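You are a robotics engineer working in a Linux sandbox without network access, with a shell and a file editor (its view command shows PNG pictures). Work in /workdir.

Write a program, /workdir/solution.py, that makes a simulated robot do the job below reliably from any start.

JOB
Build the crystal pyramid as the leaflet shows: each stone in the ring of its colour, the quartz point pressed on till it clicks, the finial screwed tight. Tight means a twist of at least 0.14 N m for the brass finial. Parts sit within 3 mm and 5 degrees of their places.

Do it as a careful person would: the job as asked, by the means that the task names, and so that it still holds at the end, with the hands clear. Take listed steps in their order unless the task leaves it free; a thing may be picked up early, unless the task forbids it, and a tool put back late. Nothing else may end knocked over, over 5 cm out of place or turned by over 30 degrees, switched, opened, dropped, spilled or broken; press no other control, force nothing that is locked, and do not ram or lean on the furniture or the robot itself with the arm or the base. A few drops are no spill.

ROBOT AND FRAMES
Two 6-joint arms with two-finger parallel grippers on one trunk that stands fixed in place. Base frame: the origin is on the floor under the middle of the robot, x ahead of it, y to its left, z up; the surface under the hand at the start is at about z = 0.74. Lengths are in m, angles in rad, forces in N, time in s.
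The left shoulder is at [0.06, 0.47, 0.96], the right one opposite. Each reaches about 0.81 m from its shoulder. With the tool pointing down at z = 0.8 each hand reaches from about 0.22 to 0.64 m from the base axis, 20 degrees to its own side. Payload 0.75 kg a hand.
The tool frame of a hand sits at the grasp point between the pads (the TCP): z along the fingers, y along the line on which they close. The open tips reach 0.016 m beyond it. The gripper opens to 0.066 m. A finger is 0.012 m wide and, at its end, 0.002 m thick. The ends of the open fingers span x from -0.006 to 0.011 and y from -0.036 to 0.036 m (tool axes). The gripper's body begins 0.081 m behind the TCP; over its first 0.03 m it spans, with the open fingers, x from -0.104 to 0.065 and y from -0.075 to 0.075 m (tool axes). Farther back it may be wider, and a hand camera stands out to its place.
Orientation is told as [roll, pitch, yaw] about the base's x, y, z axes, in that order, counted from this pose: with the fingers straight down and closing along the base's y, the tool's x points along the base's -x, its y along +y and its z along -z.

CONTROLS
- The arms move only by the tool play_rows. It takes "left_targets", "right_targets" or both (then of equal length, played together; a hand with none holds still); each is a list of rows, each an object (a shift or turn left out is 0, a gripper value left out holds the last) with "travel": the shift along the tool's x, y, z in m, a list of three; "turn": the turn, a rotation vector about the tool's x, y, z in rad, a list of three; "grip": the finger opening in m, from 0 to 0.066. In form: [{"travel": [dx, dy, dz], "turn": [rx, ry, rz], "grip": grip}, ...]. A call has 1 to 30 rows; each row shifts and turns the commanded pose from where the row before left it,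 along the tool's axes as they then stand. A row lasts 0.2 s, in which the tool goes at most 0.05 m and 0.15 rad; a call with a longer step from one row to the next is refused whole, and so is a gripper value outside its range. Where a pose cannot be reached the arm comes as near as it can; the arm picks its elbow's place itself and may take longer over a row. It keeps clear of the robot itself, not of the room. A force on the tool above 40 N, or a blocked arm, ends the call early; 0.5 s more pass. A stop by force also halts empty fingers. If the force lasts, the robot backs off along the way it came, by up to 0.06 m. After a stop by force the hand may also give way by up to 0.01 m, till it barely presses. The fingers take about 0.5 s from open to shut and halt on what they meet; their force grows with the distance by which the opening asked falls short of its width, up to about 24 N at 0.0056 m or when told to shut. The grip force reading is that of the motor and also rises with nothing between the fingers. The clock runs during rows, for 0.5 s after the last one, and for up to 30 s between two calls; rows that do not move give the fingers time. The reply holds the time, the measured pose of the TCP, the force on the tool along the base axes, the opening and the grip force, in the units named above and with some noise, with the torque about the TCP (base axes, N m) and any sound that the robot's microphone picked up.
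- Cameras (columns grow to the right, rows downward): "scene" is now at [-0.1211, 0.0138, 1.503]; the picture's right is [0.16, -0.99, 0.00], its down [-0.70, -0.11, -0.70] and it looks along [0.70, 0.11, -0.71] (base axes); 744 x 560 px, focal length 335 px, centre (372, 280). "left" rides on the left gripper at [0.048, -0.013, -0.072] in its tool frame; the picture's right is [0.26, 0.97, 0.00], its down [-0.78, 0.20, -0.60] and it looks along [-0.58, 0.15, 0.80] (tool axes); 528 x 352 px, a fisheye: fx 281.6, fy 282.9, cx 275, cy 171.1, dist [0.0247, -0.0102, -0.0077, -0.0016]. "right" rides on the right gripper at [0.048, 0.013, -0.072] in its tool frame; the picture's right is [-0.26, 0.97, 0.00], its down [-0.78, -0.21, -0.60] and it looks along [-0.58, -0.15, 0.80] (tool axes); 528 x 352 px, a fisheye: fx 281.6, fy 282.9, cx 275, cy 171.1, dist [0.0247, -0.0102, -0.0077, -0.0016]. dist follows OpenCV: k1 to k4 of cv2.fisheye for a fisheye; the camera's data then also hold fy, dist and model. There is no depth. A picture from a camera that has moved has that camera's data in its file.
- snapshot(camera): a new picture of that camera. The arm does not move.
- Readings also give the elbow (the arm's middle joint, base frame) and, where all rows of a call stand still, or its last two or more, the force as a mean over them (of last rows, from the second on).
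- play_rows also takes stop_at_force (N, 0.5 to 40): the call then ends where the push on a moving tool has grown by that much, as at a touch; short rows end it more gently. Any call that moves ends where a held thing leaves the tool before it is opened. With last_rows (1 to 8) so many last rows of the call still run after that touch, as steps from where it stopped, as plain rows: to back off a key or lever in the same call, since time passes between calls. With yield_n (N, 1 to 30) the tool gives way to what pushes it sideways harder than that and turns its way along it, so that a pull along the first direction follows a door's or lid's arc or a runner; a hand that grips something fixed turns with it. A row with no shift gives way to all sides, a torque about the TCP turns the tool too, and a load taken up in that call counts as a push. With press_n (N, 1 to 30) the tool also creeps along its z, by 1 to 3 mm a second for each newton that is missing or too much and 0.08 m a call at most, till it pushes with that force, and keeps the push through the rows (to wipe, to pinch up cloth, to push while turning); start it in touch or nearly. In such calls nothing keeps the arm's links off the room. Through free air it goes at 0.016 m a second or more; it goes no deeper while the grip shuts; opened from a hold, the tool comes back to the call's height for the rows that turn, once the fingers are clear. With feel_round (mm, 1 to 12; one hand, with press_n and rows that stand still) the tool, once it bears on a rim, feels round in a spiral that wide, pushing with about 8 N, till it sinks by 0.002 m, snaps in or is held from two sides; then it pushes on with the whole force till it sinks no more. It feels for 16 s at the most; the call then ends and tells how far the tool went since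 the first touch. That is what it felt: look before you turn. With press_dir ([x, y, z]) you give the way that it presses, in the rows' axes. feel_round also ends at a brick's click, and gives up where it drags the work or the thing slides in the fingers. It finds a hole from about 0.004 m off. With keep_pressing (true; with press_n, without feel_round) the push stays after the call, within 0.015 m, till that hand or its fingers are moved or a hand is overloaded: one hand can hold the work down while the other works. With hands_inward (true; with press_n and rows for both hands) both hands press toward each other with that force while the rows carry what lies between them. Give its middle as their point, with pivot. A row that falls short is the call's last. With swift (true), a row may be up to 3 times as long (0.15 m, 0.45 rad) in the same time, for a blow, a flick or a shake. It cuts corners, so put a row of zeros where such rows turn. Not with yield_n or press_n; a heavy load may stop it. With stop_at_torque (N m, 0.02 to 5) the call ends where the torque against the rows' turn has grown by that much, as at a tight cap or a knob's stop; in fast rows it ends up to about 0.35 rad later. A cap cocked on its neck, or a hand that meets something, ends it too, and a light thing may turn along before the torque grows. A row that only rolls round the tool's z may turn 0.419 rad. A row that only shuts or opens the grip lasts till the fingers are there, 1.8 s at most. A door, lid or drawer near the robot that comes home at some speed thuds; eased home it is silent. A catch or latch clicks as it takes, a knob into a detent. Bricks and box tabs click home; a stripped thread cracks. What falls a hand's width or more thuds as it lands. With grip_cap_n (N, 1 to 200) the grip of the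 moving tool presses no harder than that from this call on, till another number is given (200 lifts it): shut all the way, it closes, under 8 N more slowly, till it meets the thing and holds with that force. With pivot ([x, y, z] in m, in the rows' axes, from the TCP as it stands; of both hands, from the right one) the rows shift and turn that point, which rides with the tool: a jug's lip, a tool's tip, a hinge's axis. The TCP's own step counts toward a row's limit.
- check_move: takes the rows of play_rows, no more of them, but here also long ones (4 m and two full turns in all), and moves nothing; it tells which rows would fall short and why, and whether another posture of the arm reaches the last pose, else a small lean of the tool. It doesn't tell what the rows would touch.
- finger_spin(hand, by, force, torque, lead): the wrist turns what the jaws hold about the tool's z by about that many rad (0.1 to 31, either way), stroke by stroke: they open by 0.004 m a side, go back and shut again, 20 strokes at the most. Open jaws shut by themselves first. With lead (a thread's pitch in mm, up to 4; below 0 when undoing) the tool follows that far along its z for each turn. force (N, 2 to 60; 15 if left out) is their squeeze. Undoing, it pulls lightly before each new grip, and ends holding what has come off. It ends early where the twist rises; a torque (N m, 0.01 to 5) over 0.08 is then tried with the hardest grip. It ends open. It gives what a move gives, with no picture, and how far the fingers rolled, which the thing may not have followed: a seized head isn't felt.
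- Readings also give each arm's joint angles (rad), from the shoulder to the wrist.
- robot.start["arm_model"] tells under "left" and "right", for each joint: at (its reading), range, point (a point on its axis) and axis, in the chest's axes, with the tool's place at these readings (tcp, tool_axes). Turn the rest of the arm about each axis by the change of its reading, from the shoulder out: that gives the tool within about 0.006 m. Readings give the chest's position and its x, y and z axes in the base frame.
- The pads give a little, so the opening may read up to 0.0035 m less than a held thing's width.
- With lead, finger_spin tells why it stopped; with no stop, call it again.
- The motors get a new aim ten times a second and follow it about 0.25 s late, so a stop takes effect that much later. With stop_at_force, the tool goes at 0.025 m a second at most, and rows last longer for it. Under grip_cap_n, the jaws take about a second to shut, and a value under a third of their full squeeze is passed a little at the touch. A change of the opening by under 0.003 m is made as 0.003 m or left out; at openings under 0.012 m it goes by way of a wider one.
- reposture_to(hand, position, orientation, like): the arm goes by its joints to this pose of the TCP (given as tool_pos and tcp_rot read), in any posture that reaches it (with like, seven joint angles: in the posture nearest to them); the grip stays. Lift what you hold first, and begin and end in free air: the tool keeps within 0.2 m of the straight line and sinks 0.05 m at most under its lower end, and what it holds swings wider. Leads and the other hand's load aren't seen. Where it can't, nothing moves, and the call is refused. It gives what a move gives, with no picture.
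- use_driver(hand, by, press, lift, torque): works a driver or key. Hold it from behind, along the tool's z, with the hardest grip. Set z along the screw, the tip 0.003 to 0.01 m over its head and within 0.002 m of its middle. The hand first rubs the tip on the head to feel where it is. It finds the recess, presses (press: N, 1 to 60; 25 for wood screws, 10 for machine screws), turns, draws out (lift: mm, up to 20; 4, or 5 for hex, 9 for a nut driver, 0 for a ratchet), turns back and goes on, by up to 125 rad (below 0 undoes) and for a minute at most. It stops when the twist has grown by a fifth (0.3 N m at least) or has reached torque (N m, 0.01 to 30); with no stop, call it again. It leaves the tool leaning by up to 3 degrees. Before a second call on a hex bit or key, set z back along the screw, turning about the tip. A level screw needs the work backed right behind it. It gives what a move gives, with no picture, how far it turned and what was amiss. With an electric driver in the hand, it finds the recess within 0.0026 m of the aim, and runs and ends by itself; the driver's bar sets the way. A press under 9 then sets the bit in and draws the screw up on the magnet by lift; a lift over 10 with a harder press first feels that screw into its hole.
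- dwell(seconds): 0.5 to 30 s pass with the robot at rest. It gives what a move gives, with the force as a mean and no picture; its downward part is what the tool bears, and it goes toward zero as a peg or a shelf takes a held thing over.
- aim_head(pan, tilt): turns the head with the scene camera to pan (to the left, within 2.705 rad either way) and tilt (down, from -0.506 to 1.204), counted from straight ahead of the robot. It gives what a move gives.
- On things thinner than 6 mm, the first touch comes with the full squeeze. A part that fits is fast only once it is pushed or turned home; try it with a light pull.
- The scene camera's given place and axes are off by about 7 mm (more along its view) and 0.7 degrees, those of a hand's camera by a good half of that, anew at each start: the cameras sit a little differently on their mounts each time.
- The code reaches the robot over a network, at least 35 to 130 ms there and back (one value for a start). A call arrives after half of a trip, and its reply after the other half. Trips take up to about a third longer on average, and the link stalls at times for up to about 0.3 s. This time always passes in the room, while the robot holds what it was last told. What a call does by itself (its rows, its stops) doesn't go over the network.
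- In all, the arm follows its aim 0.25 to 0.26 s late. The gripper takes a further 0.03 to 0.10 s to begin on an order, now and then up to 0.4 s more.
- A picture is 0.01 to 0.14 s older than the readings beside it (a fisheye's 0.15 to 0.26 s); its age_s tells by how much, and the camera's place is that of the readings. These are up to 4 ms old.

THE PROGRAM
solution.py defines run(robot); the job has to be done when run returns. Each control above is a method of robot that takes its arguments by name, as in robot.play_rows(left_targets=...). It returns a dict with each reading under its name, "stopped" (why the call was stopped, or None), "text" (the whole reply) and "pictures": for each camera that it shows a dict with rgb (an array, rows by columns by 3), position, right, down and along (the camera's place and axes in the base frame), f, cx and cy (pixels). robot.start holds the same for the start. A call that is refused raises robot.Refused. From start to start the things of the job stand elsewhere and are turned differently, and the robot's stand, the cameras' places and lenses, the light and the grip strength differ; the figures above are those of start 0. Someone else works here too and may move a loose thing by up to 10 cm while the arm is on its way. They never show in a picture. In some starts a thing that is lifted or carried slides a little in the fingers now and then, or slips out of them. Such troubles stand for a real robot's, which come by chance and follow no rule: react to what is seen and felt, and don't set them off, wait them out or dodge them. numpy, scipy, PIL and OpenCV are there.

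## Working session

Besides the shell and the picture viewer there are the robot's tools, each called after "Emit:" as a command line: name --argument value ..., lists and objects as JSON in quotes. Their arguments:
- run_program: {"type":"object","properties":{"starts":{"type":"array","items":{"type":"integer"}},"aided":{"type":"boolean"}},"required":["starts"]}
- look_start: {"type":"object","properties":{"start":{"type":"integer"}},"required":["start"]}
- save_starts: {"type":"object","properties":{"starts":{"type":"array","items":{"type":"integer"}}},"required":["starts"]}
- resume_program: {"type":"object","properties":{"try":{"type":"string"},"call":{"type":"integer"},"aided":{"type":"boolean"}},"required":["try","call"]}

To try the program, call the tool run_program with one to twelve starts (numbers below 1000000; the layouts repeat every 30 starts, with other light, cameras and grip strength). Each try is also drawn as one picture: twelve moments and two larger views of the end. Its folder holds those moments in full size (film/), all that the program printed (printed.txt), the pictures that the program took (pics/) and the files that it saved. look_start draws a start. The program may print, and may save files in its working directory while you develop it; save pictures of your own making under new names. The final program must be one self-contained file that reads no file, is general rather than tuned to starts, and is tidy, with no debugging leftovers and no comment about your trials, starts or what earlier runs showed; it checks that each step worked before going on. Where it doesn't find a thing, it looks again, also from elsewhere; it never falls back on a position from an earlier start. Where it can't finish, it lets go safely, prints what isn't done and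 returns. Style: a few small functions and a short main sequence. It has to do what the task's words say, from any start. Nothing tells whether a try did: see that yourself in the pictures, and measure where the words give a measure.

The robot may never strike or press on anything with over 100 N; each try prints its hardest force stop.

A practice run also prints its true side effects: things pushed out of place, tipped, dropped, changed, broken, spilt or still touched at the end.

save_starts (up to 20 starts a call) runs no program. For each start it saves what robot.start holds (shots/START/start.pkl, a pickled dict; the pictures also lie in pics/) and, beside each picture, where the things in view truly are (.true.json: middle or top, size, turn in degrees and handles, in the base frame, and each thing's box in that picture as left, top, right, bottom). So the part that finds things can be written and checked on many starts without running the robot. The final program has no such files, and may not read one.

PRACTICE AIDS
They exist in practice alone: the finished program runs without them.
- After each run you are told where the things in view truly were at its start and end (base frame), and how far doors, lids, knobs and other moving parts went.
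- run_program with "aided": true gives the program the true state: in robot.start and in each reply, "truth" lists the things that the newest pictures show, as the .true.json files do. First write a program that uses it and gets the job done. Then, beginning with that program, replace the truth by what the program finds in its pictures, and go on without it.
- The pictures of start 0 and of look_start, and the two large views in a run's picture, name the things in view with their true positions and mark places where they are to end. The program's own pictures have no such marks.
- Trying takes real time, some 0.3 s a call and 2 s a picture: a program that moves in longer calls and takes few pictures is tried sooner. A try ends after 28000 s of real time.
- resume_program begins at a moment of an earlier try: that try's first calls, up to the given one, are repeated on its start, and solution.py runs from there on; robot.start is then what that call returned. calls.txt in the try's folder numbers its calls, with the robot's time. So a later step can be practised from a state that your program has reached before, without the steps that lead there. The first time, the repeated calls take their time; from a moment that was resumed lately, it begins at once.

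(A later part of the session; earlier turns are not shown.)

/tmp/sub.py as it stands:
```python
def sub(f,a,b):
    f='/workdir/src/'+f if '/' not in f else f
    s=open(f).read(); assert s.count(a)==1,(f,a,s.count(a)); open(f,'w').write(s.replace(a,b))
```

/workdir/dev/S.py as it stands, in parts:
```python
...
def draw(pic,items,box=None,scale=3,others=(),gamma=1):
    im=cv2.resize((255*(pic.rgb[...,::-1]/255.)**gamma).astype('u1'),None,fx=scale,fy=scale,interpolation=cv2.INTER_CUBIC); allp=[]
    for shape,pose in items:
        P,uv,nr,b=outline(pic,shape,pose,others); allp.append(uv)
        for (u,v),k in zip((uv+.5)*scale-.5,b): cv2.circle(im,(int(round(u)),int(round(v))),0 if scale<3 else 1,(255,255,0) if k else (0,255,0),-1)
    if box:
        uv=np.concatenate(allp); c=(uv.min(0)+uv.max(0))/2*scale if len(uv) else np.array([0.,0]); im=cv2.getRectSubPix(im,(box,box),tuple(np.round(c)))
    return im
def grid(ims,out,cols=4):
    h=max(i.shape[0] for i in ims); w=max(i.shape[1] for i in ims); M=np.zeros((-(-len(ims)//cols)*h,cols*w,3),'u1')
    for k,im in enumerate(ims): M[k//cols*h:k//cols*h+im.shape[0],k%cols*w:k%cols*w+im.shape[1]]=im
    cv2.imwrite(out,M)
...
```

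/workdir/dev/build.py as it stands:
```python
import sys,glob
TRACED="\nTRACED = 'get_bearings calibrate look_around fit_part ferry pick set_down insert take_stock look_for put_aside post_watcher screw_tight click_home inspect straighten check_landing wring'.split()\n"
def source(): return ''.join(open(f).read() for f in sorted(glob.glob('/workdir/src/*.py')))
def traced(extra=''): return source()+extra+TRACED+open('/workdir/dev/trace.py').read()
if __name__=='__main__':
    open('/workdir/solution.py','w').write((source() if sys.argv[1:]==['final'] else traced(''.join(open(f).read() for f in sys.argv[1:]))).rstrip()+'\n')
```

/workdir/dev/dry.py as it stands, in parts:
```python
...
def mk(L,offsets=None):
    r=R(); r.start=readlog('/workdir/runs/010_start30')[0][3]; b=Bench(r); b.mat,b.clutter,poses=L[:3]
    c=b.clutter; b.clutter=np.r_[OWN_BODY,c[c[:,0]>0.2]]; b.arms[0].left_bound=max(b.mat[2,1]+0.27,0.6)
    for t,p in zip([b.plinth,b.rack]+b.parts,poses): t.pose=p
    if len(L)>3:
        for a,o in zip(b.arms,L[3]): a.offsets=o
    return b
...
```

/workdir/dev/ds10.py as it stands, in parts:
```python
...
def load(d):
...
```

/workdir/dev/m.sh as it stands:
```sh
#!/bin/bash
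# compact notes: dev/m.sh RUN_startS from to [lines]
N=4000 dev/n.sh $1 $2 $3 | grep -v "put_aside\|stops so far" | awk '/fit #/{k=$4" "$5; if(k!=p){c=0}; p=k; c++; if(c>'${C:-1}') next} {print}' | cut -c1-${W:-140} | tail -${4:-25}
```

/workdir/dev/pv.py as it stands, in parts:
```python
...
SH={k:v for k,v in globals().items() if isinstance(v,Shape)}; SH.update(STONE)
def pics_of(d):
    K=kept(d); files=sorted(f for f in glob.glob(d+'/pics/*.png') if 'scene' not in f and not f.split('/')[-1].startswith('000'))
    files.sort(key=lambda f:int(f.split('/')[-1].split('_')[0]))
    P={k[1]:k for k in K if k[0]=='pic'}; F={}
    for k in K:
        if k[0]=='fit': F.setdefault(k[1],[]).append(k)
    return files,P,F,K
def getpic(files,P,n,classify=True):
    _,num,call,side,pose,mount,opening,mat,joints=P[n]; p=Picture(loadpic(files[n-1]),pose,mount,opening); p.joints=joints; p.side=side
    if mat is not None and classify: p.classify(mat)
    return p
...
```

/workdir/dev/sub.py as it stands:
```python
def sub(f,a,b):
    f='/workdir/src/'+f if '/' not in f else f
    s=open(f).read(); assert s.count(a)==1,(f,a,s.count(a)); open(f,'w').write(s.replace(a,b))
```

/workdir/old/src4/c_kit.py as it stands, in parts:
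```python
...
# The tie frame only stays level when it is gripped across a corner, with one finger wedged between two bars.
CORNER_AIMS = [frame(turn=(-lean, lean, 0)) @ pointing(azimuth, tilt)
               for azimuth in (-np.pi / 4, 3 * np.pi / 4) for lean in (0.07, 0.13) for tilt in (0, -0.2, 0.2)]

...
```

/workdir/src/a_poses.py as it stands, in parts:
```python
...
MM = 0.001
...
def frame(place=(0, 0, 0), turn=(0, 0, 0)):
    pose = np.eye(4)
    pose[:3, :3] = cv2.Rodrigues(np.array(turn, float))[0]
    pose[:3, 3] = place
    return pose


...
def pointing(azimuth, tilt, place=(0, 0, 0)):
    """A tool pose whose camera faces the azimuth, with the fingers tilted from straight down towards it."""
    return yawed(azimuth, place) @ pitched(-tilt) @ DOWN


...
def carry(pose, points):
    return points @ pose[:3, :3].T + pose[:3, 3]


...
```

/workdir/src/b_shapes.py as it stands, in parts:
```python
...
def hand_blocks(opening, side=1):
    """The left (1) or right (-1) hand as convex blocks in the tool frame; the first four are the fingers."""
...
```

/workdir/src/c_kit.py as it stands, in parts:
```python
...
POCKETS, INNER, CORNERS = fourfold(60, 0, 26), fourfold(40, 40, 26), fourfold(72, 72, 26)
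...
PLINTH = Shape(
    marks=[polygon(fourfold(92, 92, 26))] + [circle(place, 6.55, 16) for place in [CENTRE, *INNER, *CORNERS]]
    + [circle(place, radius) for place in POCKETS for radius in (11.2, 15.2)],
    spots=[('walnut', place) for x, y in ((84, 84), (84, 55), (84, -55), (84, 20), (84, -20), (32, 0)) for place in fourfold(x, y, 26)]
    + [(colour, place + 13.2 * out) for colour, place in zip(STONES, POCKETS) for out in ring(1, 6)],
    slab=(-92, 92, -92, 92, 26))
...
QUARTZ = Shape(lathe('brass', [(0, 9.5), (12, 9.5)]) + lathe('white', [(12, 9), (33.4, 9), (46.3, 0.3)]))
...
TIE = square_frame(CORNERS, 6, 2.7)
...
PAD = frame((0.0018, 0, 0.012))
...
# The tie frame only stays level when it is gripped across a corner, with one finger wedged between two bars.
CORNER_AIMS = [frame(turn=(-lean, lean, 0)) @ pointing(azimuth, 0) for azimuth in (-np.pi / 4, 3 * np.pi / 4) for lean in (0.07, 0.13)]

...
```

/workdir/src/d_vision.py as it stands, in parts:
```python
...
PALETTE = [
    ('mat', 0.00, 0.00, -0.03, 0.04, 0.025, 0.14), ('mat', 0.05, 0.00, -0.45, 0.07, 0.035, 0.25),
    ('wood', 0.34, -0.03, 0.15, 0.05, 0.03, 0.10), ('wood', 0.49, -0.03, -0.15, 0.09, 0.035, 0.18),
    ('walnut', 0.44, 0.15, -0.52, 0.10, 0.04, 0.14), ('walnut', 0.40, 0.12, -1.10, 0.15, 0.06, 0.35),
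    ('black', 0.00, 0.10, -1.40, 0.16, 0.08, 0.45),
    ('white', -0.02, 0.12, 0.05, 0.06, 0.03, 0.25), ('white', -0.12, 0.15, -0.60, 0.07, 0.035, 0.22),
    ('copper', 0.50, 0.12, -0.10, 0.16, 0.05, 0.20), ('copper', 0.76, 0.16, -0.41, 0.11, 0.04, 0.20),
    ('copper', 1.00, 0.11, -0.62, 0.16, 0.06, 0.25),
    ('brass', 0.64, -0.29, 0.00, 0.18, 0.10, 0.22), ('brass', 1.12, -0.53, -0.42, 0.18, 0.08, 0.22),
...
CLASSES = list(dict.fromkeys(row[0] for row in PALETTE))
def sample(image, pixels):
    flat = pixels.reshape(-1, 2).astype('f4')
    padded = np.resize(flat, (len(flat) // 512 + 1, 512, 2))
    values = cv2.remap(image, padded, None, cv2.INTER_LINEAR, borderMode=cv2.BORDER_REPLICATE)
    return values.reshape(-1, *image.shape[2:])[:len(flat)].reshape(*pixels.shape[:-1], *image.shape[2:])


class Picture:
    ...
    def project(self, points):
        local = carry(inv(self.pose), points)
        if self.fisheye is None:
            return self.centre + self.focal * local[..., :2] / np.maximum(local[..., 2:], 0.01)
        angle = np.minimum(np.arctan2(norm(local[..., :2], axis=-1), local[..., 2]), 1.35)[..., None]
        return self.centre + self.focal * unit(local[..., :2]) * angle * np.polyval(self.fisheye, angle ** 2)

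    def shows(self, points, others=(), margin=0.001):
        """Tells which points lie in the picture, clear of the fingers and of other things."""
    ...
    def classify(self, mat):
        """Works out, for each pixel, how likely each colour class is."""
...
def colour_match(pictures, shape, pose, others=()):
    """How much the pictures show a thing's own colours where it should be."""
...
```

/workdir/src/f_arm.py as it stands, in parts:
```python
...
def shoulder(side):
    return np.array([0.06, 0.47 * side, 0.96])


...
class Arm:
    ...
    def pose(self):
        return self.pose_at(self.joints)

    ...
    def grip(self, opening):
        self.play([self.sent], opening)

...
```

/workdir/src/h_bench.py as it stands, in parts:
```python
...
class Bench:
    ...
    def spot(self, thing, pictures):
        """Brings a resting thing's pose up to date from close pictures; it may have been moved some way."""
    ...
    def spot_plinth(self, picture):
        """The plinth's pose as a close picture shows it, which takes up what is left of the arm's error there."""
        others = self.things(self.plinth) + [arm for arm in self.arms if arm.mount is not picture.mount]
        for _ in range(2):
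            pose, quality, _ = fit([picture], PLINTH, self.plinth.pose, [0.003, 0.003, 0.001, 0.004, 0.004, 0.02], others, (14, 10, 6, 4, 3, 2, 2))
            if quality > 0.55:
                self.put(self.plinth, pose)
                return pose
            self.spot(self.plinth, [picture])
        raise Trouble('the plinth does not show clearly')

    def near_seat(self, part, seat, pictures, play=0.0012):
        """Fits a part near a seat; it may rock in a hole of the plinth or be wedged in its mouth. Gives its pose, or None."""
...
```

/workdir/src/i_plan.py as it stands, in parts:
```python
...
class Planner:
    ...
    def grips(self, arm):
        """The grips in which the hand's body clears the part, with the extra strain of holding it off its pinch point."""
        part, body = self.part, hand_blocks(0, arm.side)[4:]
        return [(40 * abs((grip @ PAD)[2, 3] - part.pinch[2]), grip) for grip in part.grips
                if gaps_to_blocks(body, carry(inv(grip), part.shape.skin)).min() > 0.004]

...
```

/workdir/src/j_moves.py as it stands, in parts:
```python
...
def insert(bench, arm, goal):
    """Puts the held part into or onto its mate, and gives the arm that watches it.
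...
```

```bash
cd /workdir && python3 dev/ties.py 017 018 2>&1 | cut -c1-170 | tail -50; cat > /tmp/t.py <<'EOF'
import sys; sys.path.insert(0,'/workdir/dev')
from dry import *
LAY=pickle.load(open('dev/lay.pkl','rb'))
for s in LAY:
    b=mk(LAY[s]); p=b.parts[-3]; C=carry(p.pose,np.array(CORNERS)*MM)
    d=np.sort(norm((C-shoulder(-1))[:,:2],axis=1)); dl=np.sort(norm((C-shoulder(1))[:,:2],axis=1))
    if min(d[0],dl[0])>0.5: print(s%30,p.pose[:2,3],d,dl)
EOF
python3 /tmp/t.py
```

```text
017_123 r gf33 tilt  11.1 lean  10.8 z 6.9 miss -0.3 -1. 0.4 w [16.6, 16.4, 16.4] [16.3] check_seat tie frame LOOSE
017_123 l gf33 tilt  -0.4 lean -12.2 z 61. miss 0.5 -0.2 0.4 w [18.5, 18.5, 18.5] [18.5] check_seat tie frame FITTED
017_126 r gf24 tilt   0.2 lean  10.7 z 8.3 miss 0.5 0.5 2.6 w [17.8, 17.7, 17.7] [17.8] check_seat tie frame SEATED
017_126 l gf24 tilt  -0.1 lean -10.6 z 64. miss -0.4 -1. -0.4 w [18.1, 18.1] [18.1] check_seat tie frame SEATED
017_126 l gf24 tilt  11.0 lean  10.7 z 63. miss -0.5 0.8 -0.5 w [19.0, 19.0] [19.0] check_seat tie frame FITTED
017_128 r gf21 tilt   0.0 lean   5.5 z 5.8 miss -0.5 -0. 0.1 w [17.7, 17.7, 17.7] [17.7] pick left tie frame
017_128 l gf21 tilt   0.0 lean  10.7 z 6.3 miss 1. -0.8 1.3 w [18.0, 17.9, 17.9] [17.9] check_seat tie frame FITTED
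017_130 r gf33 tilt  -0.4 lean -10.4 z 6.3 miss 0.6 0.9 1.7 w [17.8, 17.8, 17.8] [17.7] check_seat tie frame FITTED
017_131 r gf29 tilt  -0.1 lean -10.7 z 7.8 miss 1.2 0.5 2.6 w [17.8, 17.8, 17.8] [17.8] check_seat tie frame SEATED
017_131 l gf29 tilt  -1.0 lean -10.2 z 65. miss 0. 0.5 0.3 w [] [] check_seat tie frame SEATED
017_131 l gf29 tilt  -0.7 lean  10.4 z 63. miss -1.7 0.8 -0.9 w [18.5, 18.5] [18.5] check_seat tie frame FITTED
017_132 r gf33 tilt  11.5 lean  10.2 z 8.6 miss -1.5 0.4 2.7 w [17.3, 15.6, 15.6] [15.6] check_seat tie frame FITTED
017_134 r gf33 tilt   0.1 lean  10.4 z 9.7 miss 0.1 -1.5 4.1 w [17.5, 17.5, 17.5] [17.5] check_seat tie frame LOOSE
017_134 l gf33 tilt   0.1 lean -11.8 z 62. miss 0. -0.4 0.2 w [18.4, 18.1, 18.1] [18.1] check_seat tie frame FITTED
017_135 r gf30 tilt  11.4 lean  10.4 z 8.3 miss -0.5 0.3 2.8 w [17.4, 15.8, 15.8] [15.5] check_seat tie frame FITTED
017_137 r gf31 tilt  -0.1 lean -10.6 z 6.7 miss -0.1 0.9 1.2 w [17.8, 17.6, 17.6] [17.6] check_seat tie frame FITTED
017_138 r gf31 tilt  -0.1 lean -11.0 z 8.1 miss 1.1 -0.6 2.9 w [17.6, 17.6, 17.6] [17.6] check_seat tie frame FITTED
018_124 r gf33 tilt  11.5 lean  10.0 z 7.8 miss -0.8 -0.3 1.3 w [16.7, 16.1, 16.1] [16.1] check_seat tie frame FITTED
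018_127 r gf22 tilt -11.3 lean -10.3 z 7.3 miss -1.3 0.4 3.6 w [17.7, 16.3, 0.0] [0.0] ped out of the fingers
018_127 r gf22 tilt -11.4 lean  10.3 z 7.5 miss 0.3 -0.3 4.8 w [17.5, 16.4, 0.0] [0.0] ped out of the fingers
018_127 r gf22 tilt  11.0 lean  10.6 z 6.2 miss 1.5 0.5 2.1 w [17.5, 16.3, 0.0] [0.0] ped out of the fingers
018_127 r gf22 tilt -11.1 lean -10.6 z 7.2 miss 0.6 0. 2.7 w [17.3, 16.1, 0.0] [0.0] ped out of the fingers
018_127 r gf22 tilt  -0.4 lean -10.2 z 5.7 miss -1.7 -1.1 2.3 w [17.8, 17.7, 17.7] [0.0] ped out of the fingers
018_139 r gf33 tilt  -0.1 lean  11.0 z 9.1 miss 2.2 0.7 3.2 w [17.8, 17.5, 17.5] [17.5] check_seat tie frame FITTED
018_141 r gf33 tilt   0.3 lean  10.3 z 8.0 miss -1.1 -1. 2.3 w [17.8, 17.5, 17.5] [17.5] check_seat tie frame FITTED
018_142 r gf32 tilt  -0.1 lean  10.8 z 8.2 miss 1.1 0.7 2.8 w [17.8, 17.6, 17.6] [17.6] check_seat tie frame FITTED
018_143 r gf30 tilt  -0.3 lean  10.6 z 6.4 miss -0.2 0.6 0.9 w [17.9, 17.5, 17.5] [17.5] check_seat tie frame FITTED
018_145 r gf33 tilt   0.2 lean -10.5 z 7.3 miss 0.2 -1.4 2. w [17.5, 17.5, 17.5] [17.5] check_seat tie frame FITTED
018_146 r gf28 tilt   0.1 lean -10.3 z 8.0 miss -1.1 0.9 2.6 w [17.7, 17.7, 17.7] [17.7] check_seat tie frame FITTED
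018_147 r gf33 tilt  11.3 lean  10.6 z 7.4 miss -0.1 1.6 2.1 w [17.3, 15.8, 15.8] [15.8] check_seat tie frame LOOSE
018_147 l gf33 tilt  -0.4 lean -11.7 z 62. miss -0.1 -0.1 -0.9 w [18.2, 18.2, 18.2] [18.2] check_seat tie frame FITTED
018_149 r gf34 tilt -11.7 lean  10.8 z 8.5 miss 2.8 0.3 3.3 w [17.6, 17.5, 16.5] [16.1] pick left tie frame
018_149 l gf33 tilt  11.4 lean  10.1 z 10. miss -1.1 1.5 3.6 w [16.8, 15.8, 15.8] [0.0] ped out of the fingers
018_149 l gf33 tilt  -6.8 lean  -9.6 z 31. miss 0.1 0.5 0.8 w [17.9, 17.9, 18.3] [17.4] th is not where it was
018_149 l gf33 tilt  -0.1 lean  10.4 z 8.3 miss -0.5 0.2 2.2 w [17.6, 17.6, 17.6] [0.0] ped out of the fingers
018_149 l gf33 tilt   2.9 lean  14.0 z 21. miss 0.7 -1.1 0.9 w [18.5, 18.3, 18.3] [18.3] check_seat tie frame FITTED
018_154 r gf28 tilt  11.1 lean  10.7 z 10. miss 1.2 -0.1 3.6 w [17.2, 15.6, 15.6] [15.6] check_seat tie frame FITTED
018_157 r gf33 tilt   0.0 lean  10.3 z 6.3 miss -0.4 0.1 1.1 w [17.4, 17.4, 17.4] [17.4] check_seat tie frame FITTED
018_157 r gf33 tilt  -1.2 lean -10.6 z 64. miss 0.2 -0.1 -1.2 w [18.3, 18.3] [18.3] check_seat tie frame SEATED
018_157 l gf33 tilt  11.4 lean  11.6 z 64. miss -0.3 -0.2 0.7 w [18.3, 18.3] [18.3] check_seat tie frame FITTED
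2 [ 0.61 -0.22] [0.53 0.54 0.68 0.68] [0.79 0.84 0.93 0.97]
29 [ 0.72 -0.21] [0.63 0.66 0.78 0.8 ] [0.85 0.93 0.97 1.05]
```

```bash
cd /workdir && cat > /tmp/e2.py <<'EOF'
import sys; sys.path.insert(0,'/workdir/dev')
from sub import sub
sub('c_kit.py','''CORNER_AIMS = [frame(turn=(-lean, lean, 0)) @ pointing(azimuth, 0) for azimuth in (-np.pi / 4, 3 * np.pi / 4) for lean in (0.07, 0.13)]''','''CORNER_AIMS = [frame(turn=(-lean, lean, 0)) @ pointing(azimuth, tilt)
               for azimuth in (-np.pi / 4, 3 * np.pi / 4) for lean in (0.07, 0.13) for tilt in (0, -0.2, 0.2)]''')
sub('i_plan.py','''        """The grips in which the hand's body clears the part, with the extra strain of holding it off its pinch point."""
        part, body = self.part, hand_blocks(0, arm.side)[4:]
        return [(40 * abs((grip @ PAD)[2, 3] - part.pinch[2]), grip) for grip in part.grips
''','''        """The grips in which the hand's body clears the part; it strains to hold it off its pinch point, or the tie frame aslant."""
        part, body = self.part, hand_blocks(0, arm.side)[4:]
        return [(40 * (abs((grip @ PAD)[2, 3] - part.pinch[2]) + abs(grip[2, 0]) * (part.shape is TIE)), grip) for grip in part.grips
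''')
EOF
python3 /tmp/e2.py; grep -B3 -A1 "quartz point is not where" runs/01[78]_*/notes.txt | cut -c6-170 | head -40
```

```text
017_start135/notes.txt- 340   693    fit #77 QUARTZ q0.57 c0.40 [ 1.2 -0.3 -0.1 -0.1  0.  -0.1]
017_start135/notes.txt- 340   693    fit #77 QUARTZ q0.62 c0.40 [ 0.4  2.4 -0.1 -0.1 -0.  -0.1]
017_start135/notes.txt- 340   693    search quartz point  0.14@[447 370 740]
017_start135/notes.txt: 340   693    TROUBLE the quartz point is not where it was
017_start135/notes.txt- 340   693  put_aside left 

018_start142/notes.txt- 206   404    fit #49 QUARTZ q0.72 c0.30 [ 1.  -0.5 -0.2  0.  -0.1 -0. ]
018_start142/notes.txt- 206   404    fit #49 QUARTZ q0.72 c0.30 [-1.   1.5 -0.2  0.1 -0.1 -0. ]
018_start142/notes.txt- 206   404    search quartz point  0.12@[268 218 740]
018_start142/notes.txt: 206   404    TROUBLE the quartz point is not where it was
018_start142/notes.txt- 206   404  put_aside left 

018_start149/notes.txt- 227   460    fit #52 QUARTZ q0.66 c0.11 [-0.4 -0.3 -0.2 -0.1 -0.   0. ]
018_start149/notes.txt- 227   460    fit #52 QUARTZ q0.67 c0.11 [ 0.1 -2.2 -0.2 -0.1 -0.   0. ]
018_start149/notes.txt- 227   460    search quartz point  0.02@[423 406 740]
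018_start149/notes.txt: 227   460    TROUBLE the quartz point is not where it was
018_start149/notes.txt- 227   460  put_aside left 
```

```bash
cd /workdir && cat > /tmp/t.py <<'EOF'
import sys; sys.path.insert(0,'/workdir/dev')
from pv import *
ims=[]
for d,n in (('017_start135',77),('018_start142',49),('018_start149',52)):
    d='/workdir/runs/'+d; files,P,F,K=pics_of(d); f=[f for f in F[n] if f[2]=='QUARTZ'][0]; p=getpic(files,P,n); p.pose=f[6]; mat=P[n][7]
    logs=np.log((cv2.GaussianBlur(p.rgb.astype('f4'),(0,0),0.6)+6)/(mat+6)).astype('f4'); tr=logs@np.array([[1,1,.5],[0,-2,.5],[-1,1,0]],'f4')
    for col in ('white','brass'):
        spots=np.array([pl for c,pl in QUARTZ.spots if c==col]); pts=carry(f[4],spots); pts=pts[p.shows(pts)]
        T=sample(tr,p.project(pts)); L=sample(p.likeness.astype('f4'),p.project(pts)).mean(0)/255
        print(col,len(pts),np.median(T,0),T.std(0),' '.join('%s%.2f'%(c,l) for c,l in zip(CLASSES,L) if l>0.05),mat)
    ims.append(draw(p,[(QUARTZ,f[4])],None,1))
grid(ims,'/tmp/v.png',3)
EOF
python3 /tmp/t.py
```

```text
white 10 [ 0.07  0.14 -0.49] [0.06 0.04 0.09] mat0.09 walnut0.21 black0.20 white0.42 copper0.05 [211. 201. 168.]
brass 8 [ 0.19  0.09 -0.52] [0.2  0.14 0.19] mat0.11 wood0.08 walnut0.27 black0.20 white0.15 copper0.07 brass0.10 [211. 201. 168.]
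white 10 [ 0.12  0.08 -0.2 ] [0.03 0.02 0.07] mat0.38 walnut0.05 black0.06 white0.32 copper0.17 [172. 168. 147.]
brass 8 [ 0.13  0.05 -0.24] [0.12 0.08 0.16] mat0.39 wood0.09 white0.21 copper0.12 brass0.09 [172. 168. 147.]
white 10 [ 0.18  0.07 -0.51] [0.05 0.03 0.07] mat0.32 walnut0.36 black0.18 copper0.11 [192. 196. 173.]
brass 8 [ 0.24  0.02 -0.56] [0.22 0.14 0.11] mat0.26 wood0.07 walnut0.31 black0.14 copper0.07 brass0.13 [192. 196. 173.]
```

View /tmp/v.png

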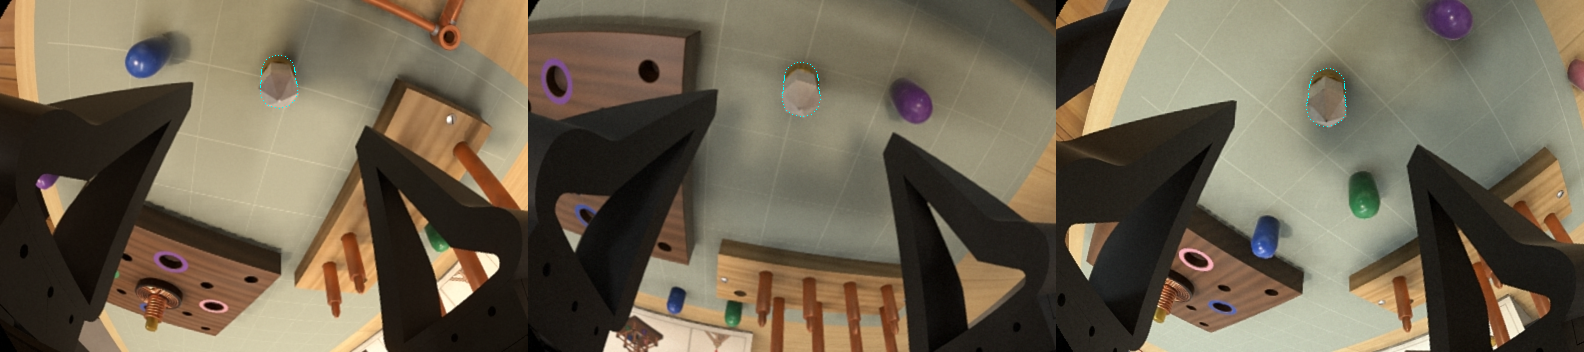

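```bash
cd /workdir && cat > /tmp/t.py <<'EOF'
import sys; sys.path.insert(0,'/workdir/dev')
from pv import *
import S
res=collections.defaultdict(list); NEW=('white',0.12,0.10,-0.42,0.06,0.03,0.20)
class O: pass
for d in ['017_start135','018_start142','018_start149','018_start143','018_start124','018_start145','018_start157']:
    d='/workdir/runs/'+d; files,P,F,K=pics_of(d)
    for n in sorted(F):
        if n not in P or n<15 or (n%3 and not any(f[2]=='QUARTZ' for f in F[n])): continue
        last={f[2]:f for f in F[n] if f[5]>0.55}
        if not last: continue
        p=getpic(files,P,n,False); cs={}
        for new in (0,1):
            if new: S.PALETTE.append(NEW)
            p.classify(P[n][7])
            if new: S.PALETTE.pop()
            for k,f in last.items():
                p.pose=f[6]; others=[]
                for nm,po in f[7]:
                    if nm in SH: o=O(); o.shape,o.pose=SH[nm],po; others.append(o)
                cs.setdefault(k,[]).append(colour_match([p],SH[k],f[4],others))
        for k in cs: res[k].append(cs[k])
for k,v in res.items(): v=np.array(v); print(k,len(v),'mean',v.mean(0),'min',v.min(0),'worst change %.2f'%(v[:,1]-v[:,0]).min())
EOF
python3 /tmp/t.py
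```

```text
COIL 18 mean [0.87 0.87] min [0.65 0.65] worst change -0.00
QUARTZ 103 mean [0.73 0.82] min [0.11 0.25] worst change 0.00
PLINTH 309 mean [0.86 0.85] min [0.51 0.51] worst change -0.06
pink 68 mean [0.9 0.9] min [0.55 0.55] worst change -0.00
PYRAMID 56 mean [0.93 0.93] min [0.77 0.76] worst change -0.02
SPINDLE 15 mean [0.88 0.88] min [0.75 0.75] worst change 0.00
DISC 15 mean [0.92 0.91] min [0.83 0.78] worst change -0.05
TALL_POST 110 mean [0.94 0.94] min [0.75 0.75] worst change -0.00
blue 66 mean [0.89 0.89] min [0.14 0.14] worst change -0.00
purple 61 mean [0.91 0.91] min [0.65 0.65] worst change 0.00
green 47 mean [0.83 0.83] min [0. 0.] worst change -0.00
SHORT_POST 81 mean [0.81 0.81] min [0. 0.] worst change -0.02
TIE 22 mean [0.95 0.95] min [0.88 0.88] worst change -0.01
FINIAL 39 mean [0.98 0.98] min [0.91 0.91] worst change 0.00
```

```bash
cd /workdir && grep -h "TROUBLE" runs/018_*/notes.txt | sed 's/.*TROUBLE//' | sort | uniq -c | sort -rn; grep -B6 "plinth is not where\|plinth does not" runs/018_start1{24,43}/notes.txt | cut -c6-150 | head -40
```

```text
      7  the tie frame has slipped out of the fingers
      3  the pyramid frame has slipped out of the fingers
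      3  the plinth is not where it was
      3  the fingers do not get down to the quartz point
      2  the tie frame has moved
      2  the quartz point is not where it was
      2  the purple stone sits askew in the fingers
      2  the purple stone has slipped out of the fingers
      2  the pink stone sits askew in the fingers
      2  the green stone has moved
      1  the tall post is not in the fingers
      1  the quartz point is not to be seen
      1  the quartz point is not in the fingers
      1  the pyramid frame is not in the fingers
      1  the place of the quartz point is out of reach
      1  the pink stone has slipped out of the fingers
      1  the pink stone has moved
      1  the green stone sits askew in the fingers
      1  the green stone has slipped out of the fingers
      1  the finial has slipped out of the fingers
      1  the coil has moved
018_start124/notes.txt-1014  2020   fit #207 PLINTH q0.44 c0.54 [-3.   2.1 -0.   0.   0.  18.6]
018_start124/notes.txt-1014  2020   fit #207 PLINTH q0.10 c0.13 [  3.    0.4   0.    0.   -0.  -27.6]
018_start124/notes.txt-1014  2020   fit #207 PLINTH q0.17 c0.19 [ -1.8   7.7  -0.1   0.    0.  -58. ]
018_start124/notes.txt-1014  2020   fit #207 PLINTH q0.08 c0.07 [-11.4   4.4  -0.1  -0.   -0.  -99.6]
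018_start124/notes.txt-1014  2020   fit #207 PLINTH q0.19 c0.25 [ 7.7  1.8 -0.1  0.  -0.  29.3]
018_start124/notes.txt-1014  2020   search plinth  0.00@[338 150 740] 0.00@[343 185 740] 0.00@[388 167 740] 0.00@[379 205 740]
018_start124/notes.txt:1014  2020   TROUBLE the plinth is not where it was

018_start143/notes.txt- 875  1763    fit #188 PLINTH q0.32 c0.54 [  0.3   2.   -0.2   0.    0.  -39.3]
018_start143/notes.txt- 875  1763    fit #188 PLINTH q0.19 c0.22 [-2.   4.4 -0.1 -0.  -0.  -6.9]
018_start143/notes.txt- 875  1763    fit #188 PLINTH q0.23 c0.22 [ 1.   4.2 -0.   0.   0.  69. ]
018_start143/notes.txt- 875  1763    fit #188 PLINTH q0.21 c0.22 [-5.5  0.5 -0.   0.   0.   0.4]
018_start143/notes.txt- 875  1763    fit #188 PLINTH q0.15 c0.21 [-7.9 -4.2 -0.1 -0.  -0.  16.3]
018_start143/notes.txt- 875  1763    search plinth  0.00@[371 182 740] 0.00@[312 188 740] 0.00@[329 241 740] 0.00@[356 263 740]
018_start143/notes.txt: 875  1763    TROUBLE the plinth is not where it was
```

```bash
cd /workdir && python3 - <<'EOF'
import sys; sys.path.insert(0,'/workdir/dev')
from sub import sub
sub('d_vision.py',"""('white', -0.12, 0.15, -0.60, 0.07, 0.035, 0.22),
""","""('white', -0.12, 0.15, -0.60, 0.07, 0.035, 0.22),
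    ('white', 0.12, 0.10, -0.42, 0.06, 0.03, 0.20),
""")
EOF
C=3 dev/m.sh 018_start124 1000 1014 14; C=3 dev/m.sh 018_start143 862 875 14; grep -n -B12 "plinth is not where" runs/018_start149/notes.txt | cut -c1-140 | head -16
cat > /tmp/t.py <<'EOF'
import sys; sys.path.insert(0,'/workdir/dev')
from pv import *
ims=[]
for d,n in (('018_start124',207),('018_start143',188)):
    d='/workdir/runs/'+d; files,P,F,K=pics_of(d); f=[f for f in F[n] if f[2]=='PLINTH'][0]; p=getpic(files,P,n); p.pose=f[6]
    class O: pass
    others=[]
    for nm,po in f[7]:
        if nm in SH: o=O(); o.shape,o.pose=SH[nm],po; others.append(o)
    ims.append(draw(p,[(PLINTH,f[4])],None,1.5,others))
grid(ims,'/tmp/v.png',2)
EOF
python3 /tmp/t.py
```

```text
1008 2014 rolled roll (np.float64(1.9410477918561257),) [0.1 0.2 -0. ] z 182.97 [-1.2 0.3 9. ] j6 1.97 T 0.24 gf 33 
1010 2015 fit #206 PLINTH q0.68 c0.77 [-0.4 0.1 0. -0.2 0. -1.9]
1010 2015 fit #206 PYRAMID q0.69 c0.94 [0.8 0.6 0.3 0.2 4.8 -2.1]
1010 2015 fit #206 PYRAMID q0.69 c0.94 [0.8 0.5 0.3 -0.1 4.9 -1.8]
1010 2015 fit #206 FINIAL q0.81 c0.98 [0. -0.2 -0.4 1.1 0.2 0. ]
1010 2015 fit #206 FINIAL q0.81 c0.98 [0. -0.2 -0.4 1. 0.2 0. ]
1010 2015 gap 0.2
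1014 2020 fit #207 PLINTH q0.48 c0.63 [-3.3 1.3 -0. 0.3 -0.2 -4.1]
1014 2020 fit #207 PLINTH q0.44 c0.54 [-3. 2.1 -0. 0. 0. 18.6]
1014 2020 fit #207 PLINTH q0.10 c0.13 [3. 0.4 0. 0. -0. -27.6]
1014 2020 search plinth 0.00@[338 150 740] 0.00@[343 185 740] 0.00@[388 167 740] 0.00@[379 205 740]
1014 2020 TROUBLE the plinth is not where it was
1014 2020 take_stock 
1014 2020 look_around 
 866 1747 fit #187 FINIAL q0.94 c0.98 [-0.3 -0.4 -0.1 -0. 0. 0. ]
 869 1752 touch [-0. 0.8 -0.6] z 17.28 [-0.6 -0.5 0.8]
 870 1753 touch [-0.1 2.5 -1.6] z 11.31 [-1.6 3.9 2. ]
 871 1754 grip 25.7
 872 1756 insert left [351 162 916] 
 875 1763 fit #188 PLINTH q0.36 c0.45 [2.6 2. -0.2 -0.2 -0.1 -5.5]
 875 1763 fit #188 PLINTH q0.32 c0.54 [0.3 2. -0.2 0. 0. -39.3]
 875 1763 fit #188 PLINTH q0.19 c0.22 [-2. 4.4 -0.1 -0. -0. -6.9]
 875 1763 search plinth 0.00@[371 182 740] 0.00@[312 188 740] 0.00@[329 241 740] 0.00@[356 263 740]
 875 1763 TROUBLE the plinth is not where it was
 875 1763 resting finial plan(1.6 left 0)
 875 1763 set_down left [398 335 740] 
1098- 731  1436   seating tie frame  plan(3.6 left 0)
1099- 731  1436   pick left tie frame [ 71 -74  17] [410 270 764]
1100- 737  1450    fit #162 TIE q0.66 c0.93 [ 0.5  0.9  0.4 -0.1 -0.1  1.5]
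1101- 740  1456    touch  [-0.9 -0.2  0.3] z 36.42 [-0.1  0.1  1.3]
1102- 741  1457    touch  [0.1 0.5 0.8] z 31.9 [ 0.3 -0.3  2.3]
1103- 742  1458    grip 17.9
1104- 743  1460   insert left [438 175 800] 
1105- 747  1466    post_watcher left 
1106- 749  1471    fit #163 PLINTH q0.25 c0.39 [ 1.4 -0.5  0.1  0.3 -0.2 -2.5]
1107- 749  1471    fit #163 PLINTH q0.26 c0.40 [ 1.3 -0.5 -0.   0.   0.  -3.9]
1108- 749  1471    fit #163 PLINTH q0.72 c0.81 [-0.6 -4.5  1.   0.5 -0.  -3. ]
1109- 749  1471    search plinth  0.24@[441 147 741]
1110: 749  1471    TROUBLE the plinth is not where it was
```

View /tmp/v.png

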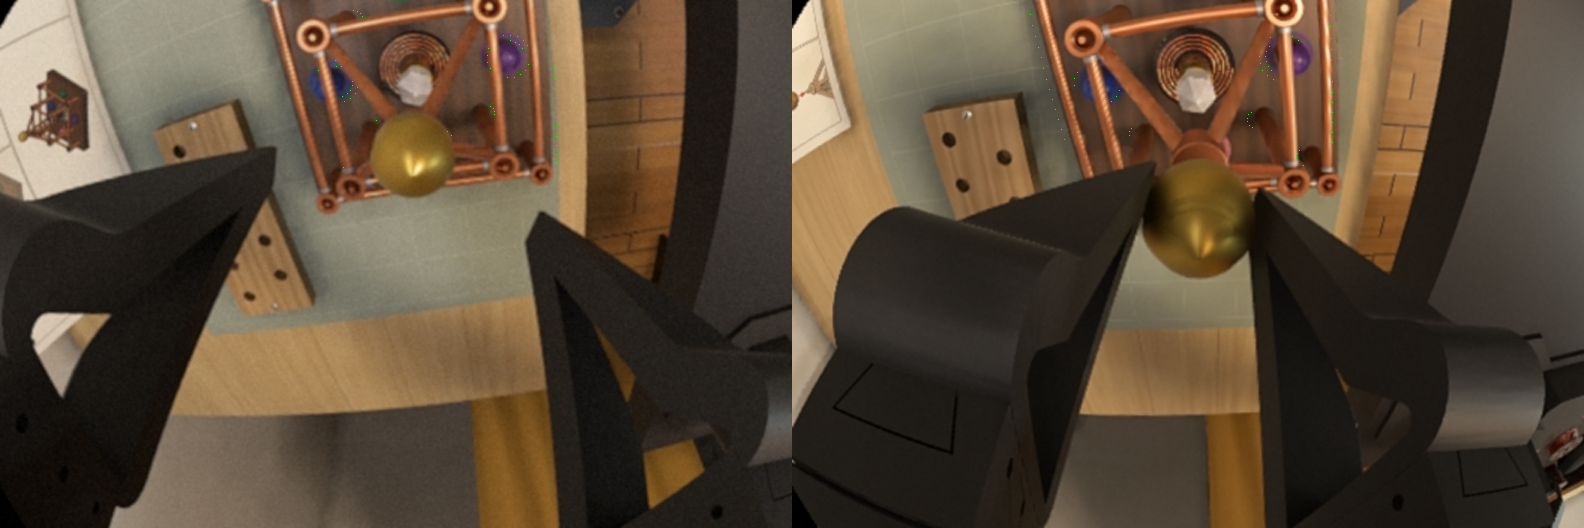

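```bash
cd /workdir && python3 - <<'EOF'
import sys; sys.path.insert(0,'/workdir/dev')
from sub import sub
sub('h_bench.py',"""        \"\"\"The plinth's pose as a close picture shows it, which takes up what is left of the arm's error there.\"\"\"
""","""        \"\"\"The plinth's pose as a close picture shows it, which takes up what is left of the arm's error there.

        If the frames hide its edges, it is enough that the pyramid frame shows where it should be.
        \"\"\"
""")
sub('h_bench.py',"""                return pose
            self.spot(self.plinth, [picture])
""","""                return pose
            if self.roof.seated and self.near_seat(self.roof, self.plinth.pose @ self.roof.seat, [picture]) is not None:
                return self.plinth.pose
            self.spot(self.plinth, [picture])
""")
EOF
cat dev/slips.py | head -30; python3 dev/slips.py 015 017 018 2>&1 | cut -c1-170 | tail -40
```

```text
import sys; sys.path.insert(0,'/workdir/dev')
from S import *
import re
for d in sorted(sum([glob.glob('/workdir/runs/%s_start*'%r) for r in sys.argv[1:]],[])):
    L={l[0]:l for l in readlog(d)}; lines=open(d+'/notes.txt').read().split('\n'); pick=None; gf=[]
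    for l in lines:
        w=l.split()
        if len(w)>3 and w[2]=='pick': pick=(int(w[0]),w[3],' '.join(x for x in w[4:6] if not x.startswith('[')))
        if len(w)>3 and w[2]=='grip' and pick: g=int(w[0]); gf.append(L[g][3][pick[1]+'_gripper_force'])
        if 'slipped out' in l and 'TROUBLE' in l:
            n=int(w[0]); a=pick[1]; o=L[n][3]; rows=L[n][2].get(a+'_targets',[]); m=re.search(r'row (\d+)',o['stopped'] or '')
            k=int(m.group(1)) if m else -1
            sp=[round(norm(r['travel'])*1e3) for r in rows]
            print(d[-12:],pick[2][:14].ljust(14),a[0],'calls',n-g,'dt %.1f'%(o['t']-L[g][3]['t']),'row',k,'/',len(rows),sp[max(k-3,0):k+1],'w',[round(L[j][3][a+'_width']*1e3,1) for j in range(g,n+1) if a+'_width' in L[j][3]][:6],'gf %.0f'%L[g][3][a+'_gripper_force'],'z %.0f'%(o[a+'_tool_pos'][2]*1e3-740))
    print(d[-12:],'picks',len(gf),'grip force %.1f'%np.median(gf))
017_start124 picks 12 grip force 33.0
017_start126 picks 37 grip force 24.0
017_start127 picks 10 grip force 22.1
017_start128 picks 38 grip force 21.0
017_start130 picks 35 grip force 33.0
017_start131 picks 37 grip force 28.9
017_start132 picks 33 grip force 33.1
017_start134 picks 35 grip force 32.9
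017_start135 pink stone     l calls 3 dt 5.8 row 5 / 11 [24, 30, 35, 36] w [18.3, 18.3, 18.3, 0.0] gf 30 z 113
017_start135 green stone    l calls 5 dt 10.5 row 5 / 6 [16, 13, 8, 3] w [18.3, 18.3, 18.3, 18.3, 18.3, 0.0] gf 30 z 91
017_start135 picks 37 grip force 30.1
017_start137 picks 34 grip force 31.0
017_start138 picks 36 grip force 30.9
018_start124 purple stone   l calls 3 dt 9.6 row 20 / 30 [7, 7, 8, 8] w [18.3, 18.3, 18.3, 0.0] gf 33 z 171
018_start124 picks 40 grip force 33.1
018_start127 tie frame      r calls 2 dt 3.5 row 4 / 11 [19, 18, 17, 16] w [17.7, 16.3, 0.0] gf 22 z 99
018_start127 tie frame      r calls 2 dt 3.7 row 4 / 19 [20, 20, 19, 19] w [17.5, 16.4, 0.0] gf 22 z 103
018_start127 tie frame      r calls 2 dt 3.5 row 4 / 11 [19, 19, 17, 16] w [17.5, 16.3, 0.0] gf 22 z 96
018_start127 tie frame      r calls 2 dt 3.7 row 5 / 11 [18, 17, 16, 14] w [17.3, 16.1, 0.0] gf 22 z 119
018_start127 tie frame      r calls 5 dt 11.3 row 2 / 2 [8, 3] w [17.8, 17.7, 17.7, 17.7, 17.8, 0.0] gf 22 z 204
018_start127 picks 25 grip force 22.1
018_start139 purple stone   l calls 3 dt 6.8 row 7 / 18 [12, 14, 14, 15] w [18.5, 18.5, 18.5, 0.0] gf 33 z 176
018_start139 pyramid frame  l calls 3 dt 9.4 row 16 / 16 [12, 7, 3] w [16.8, 16.2, 16.2, 0.0] gf 33 z 207
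018_start139 picks 26 grip force 33.0
018_start141 picks 33 grip force 33.0
018_start142 picks 33 grip force 32.1
018_start143 picks 38 grip force 30.0
018_start145 picks 34 grip force 33.0
018_start146 picks 33 grip force 27.9
018_start147 green stone    l calls 5 dt 12.2 row 5 / 5 [14, 9, 3] w [18.2, 18.2, 18.2, 18.2, 18.2, 0.0] gf 33 z 102
018_start147 pyramid frame  r calls 6 dt 15.1 row 4 / 4 [16, 11, 4] w [17.1, 17.1, 17.1, 17.1, 17.1, 17.1] gf 33 z 106
018_start147 pyramid frame  l calls 2 dt 4.7 row 9 / 9 [9, 5, 2] w [17.1, 17.1, 0.0] gf 33 z 205
018_start147 picks 40 grip force 33.0
018_start149 tie frame      l calls 5 dt 16.5 row 11 / 30 [5, 5, 4, 4] w [16.8, 15.8, 15.8, 15.8, 15.8, 0.0] gf 33 z 186
018_start149 tie frame      l calls 5 dt 16.5 row 13 / 18 [21, 19, 17, 14] w [17.6, 17.6, 17.6, 17.6, 17.6, 0.0] gf 33 z 166
018_start149 picks 39 grip force 33.0
018_start154 pink stone     l calls 23 dt 37.2 row 12 / 12 [1, 1, 0] w [18.4, 18.4, 18.4, 18.4, 18.4, 18.4] gf 28 z 74
018_start154 finial         l calls 16 dt 13.3 row 1 / 1 [0] w [26.0, 26.0, 26.0, 26.0, 26.0, 25.6] gf 28 z 204
018_start154 picks 41 grip force 28.1
018_start157 picks 35 grip force 33.0
```

```bash
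cd /workdir && python3 dev/build.py && python3 -c "
import ast;ast.parse(open('solution.py').read())" && rm -rf old/src5 && cp -r src old/src5 && timeout 300 python3 dev/roam_test.py 0 4 2>&1 | tail -3 | cut -c1-200; df -h /workdir | tail -1
```

```text
('018_start139', 802, 'pyramid frame') 11 6.9s 0.12>0.65 z798 t20 | 0.10>0.09 z828 t109 | 0.10>0.00 z802 t85 | 0.10>0.39 z795 t8
(458, 'take_stock', '')
('015_start110', 484, 'purple stone') 11 5.0s 0.33>0.00 z756 t8 | 0.33>0.65 z771 t77 | 0.00>0.67 z771 t77 | 0.00>0.67 z771 t77
/dev/vda        252G  4.5G   77G   6% /
```

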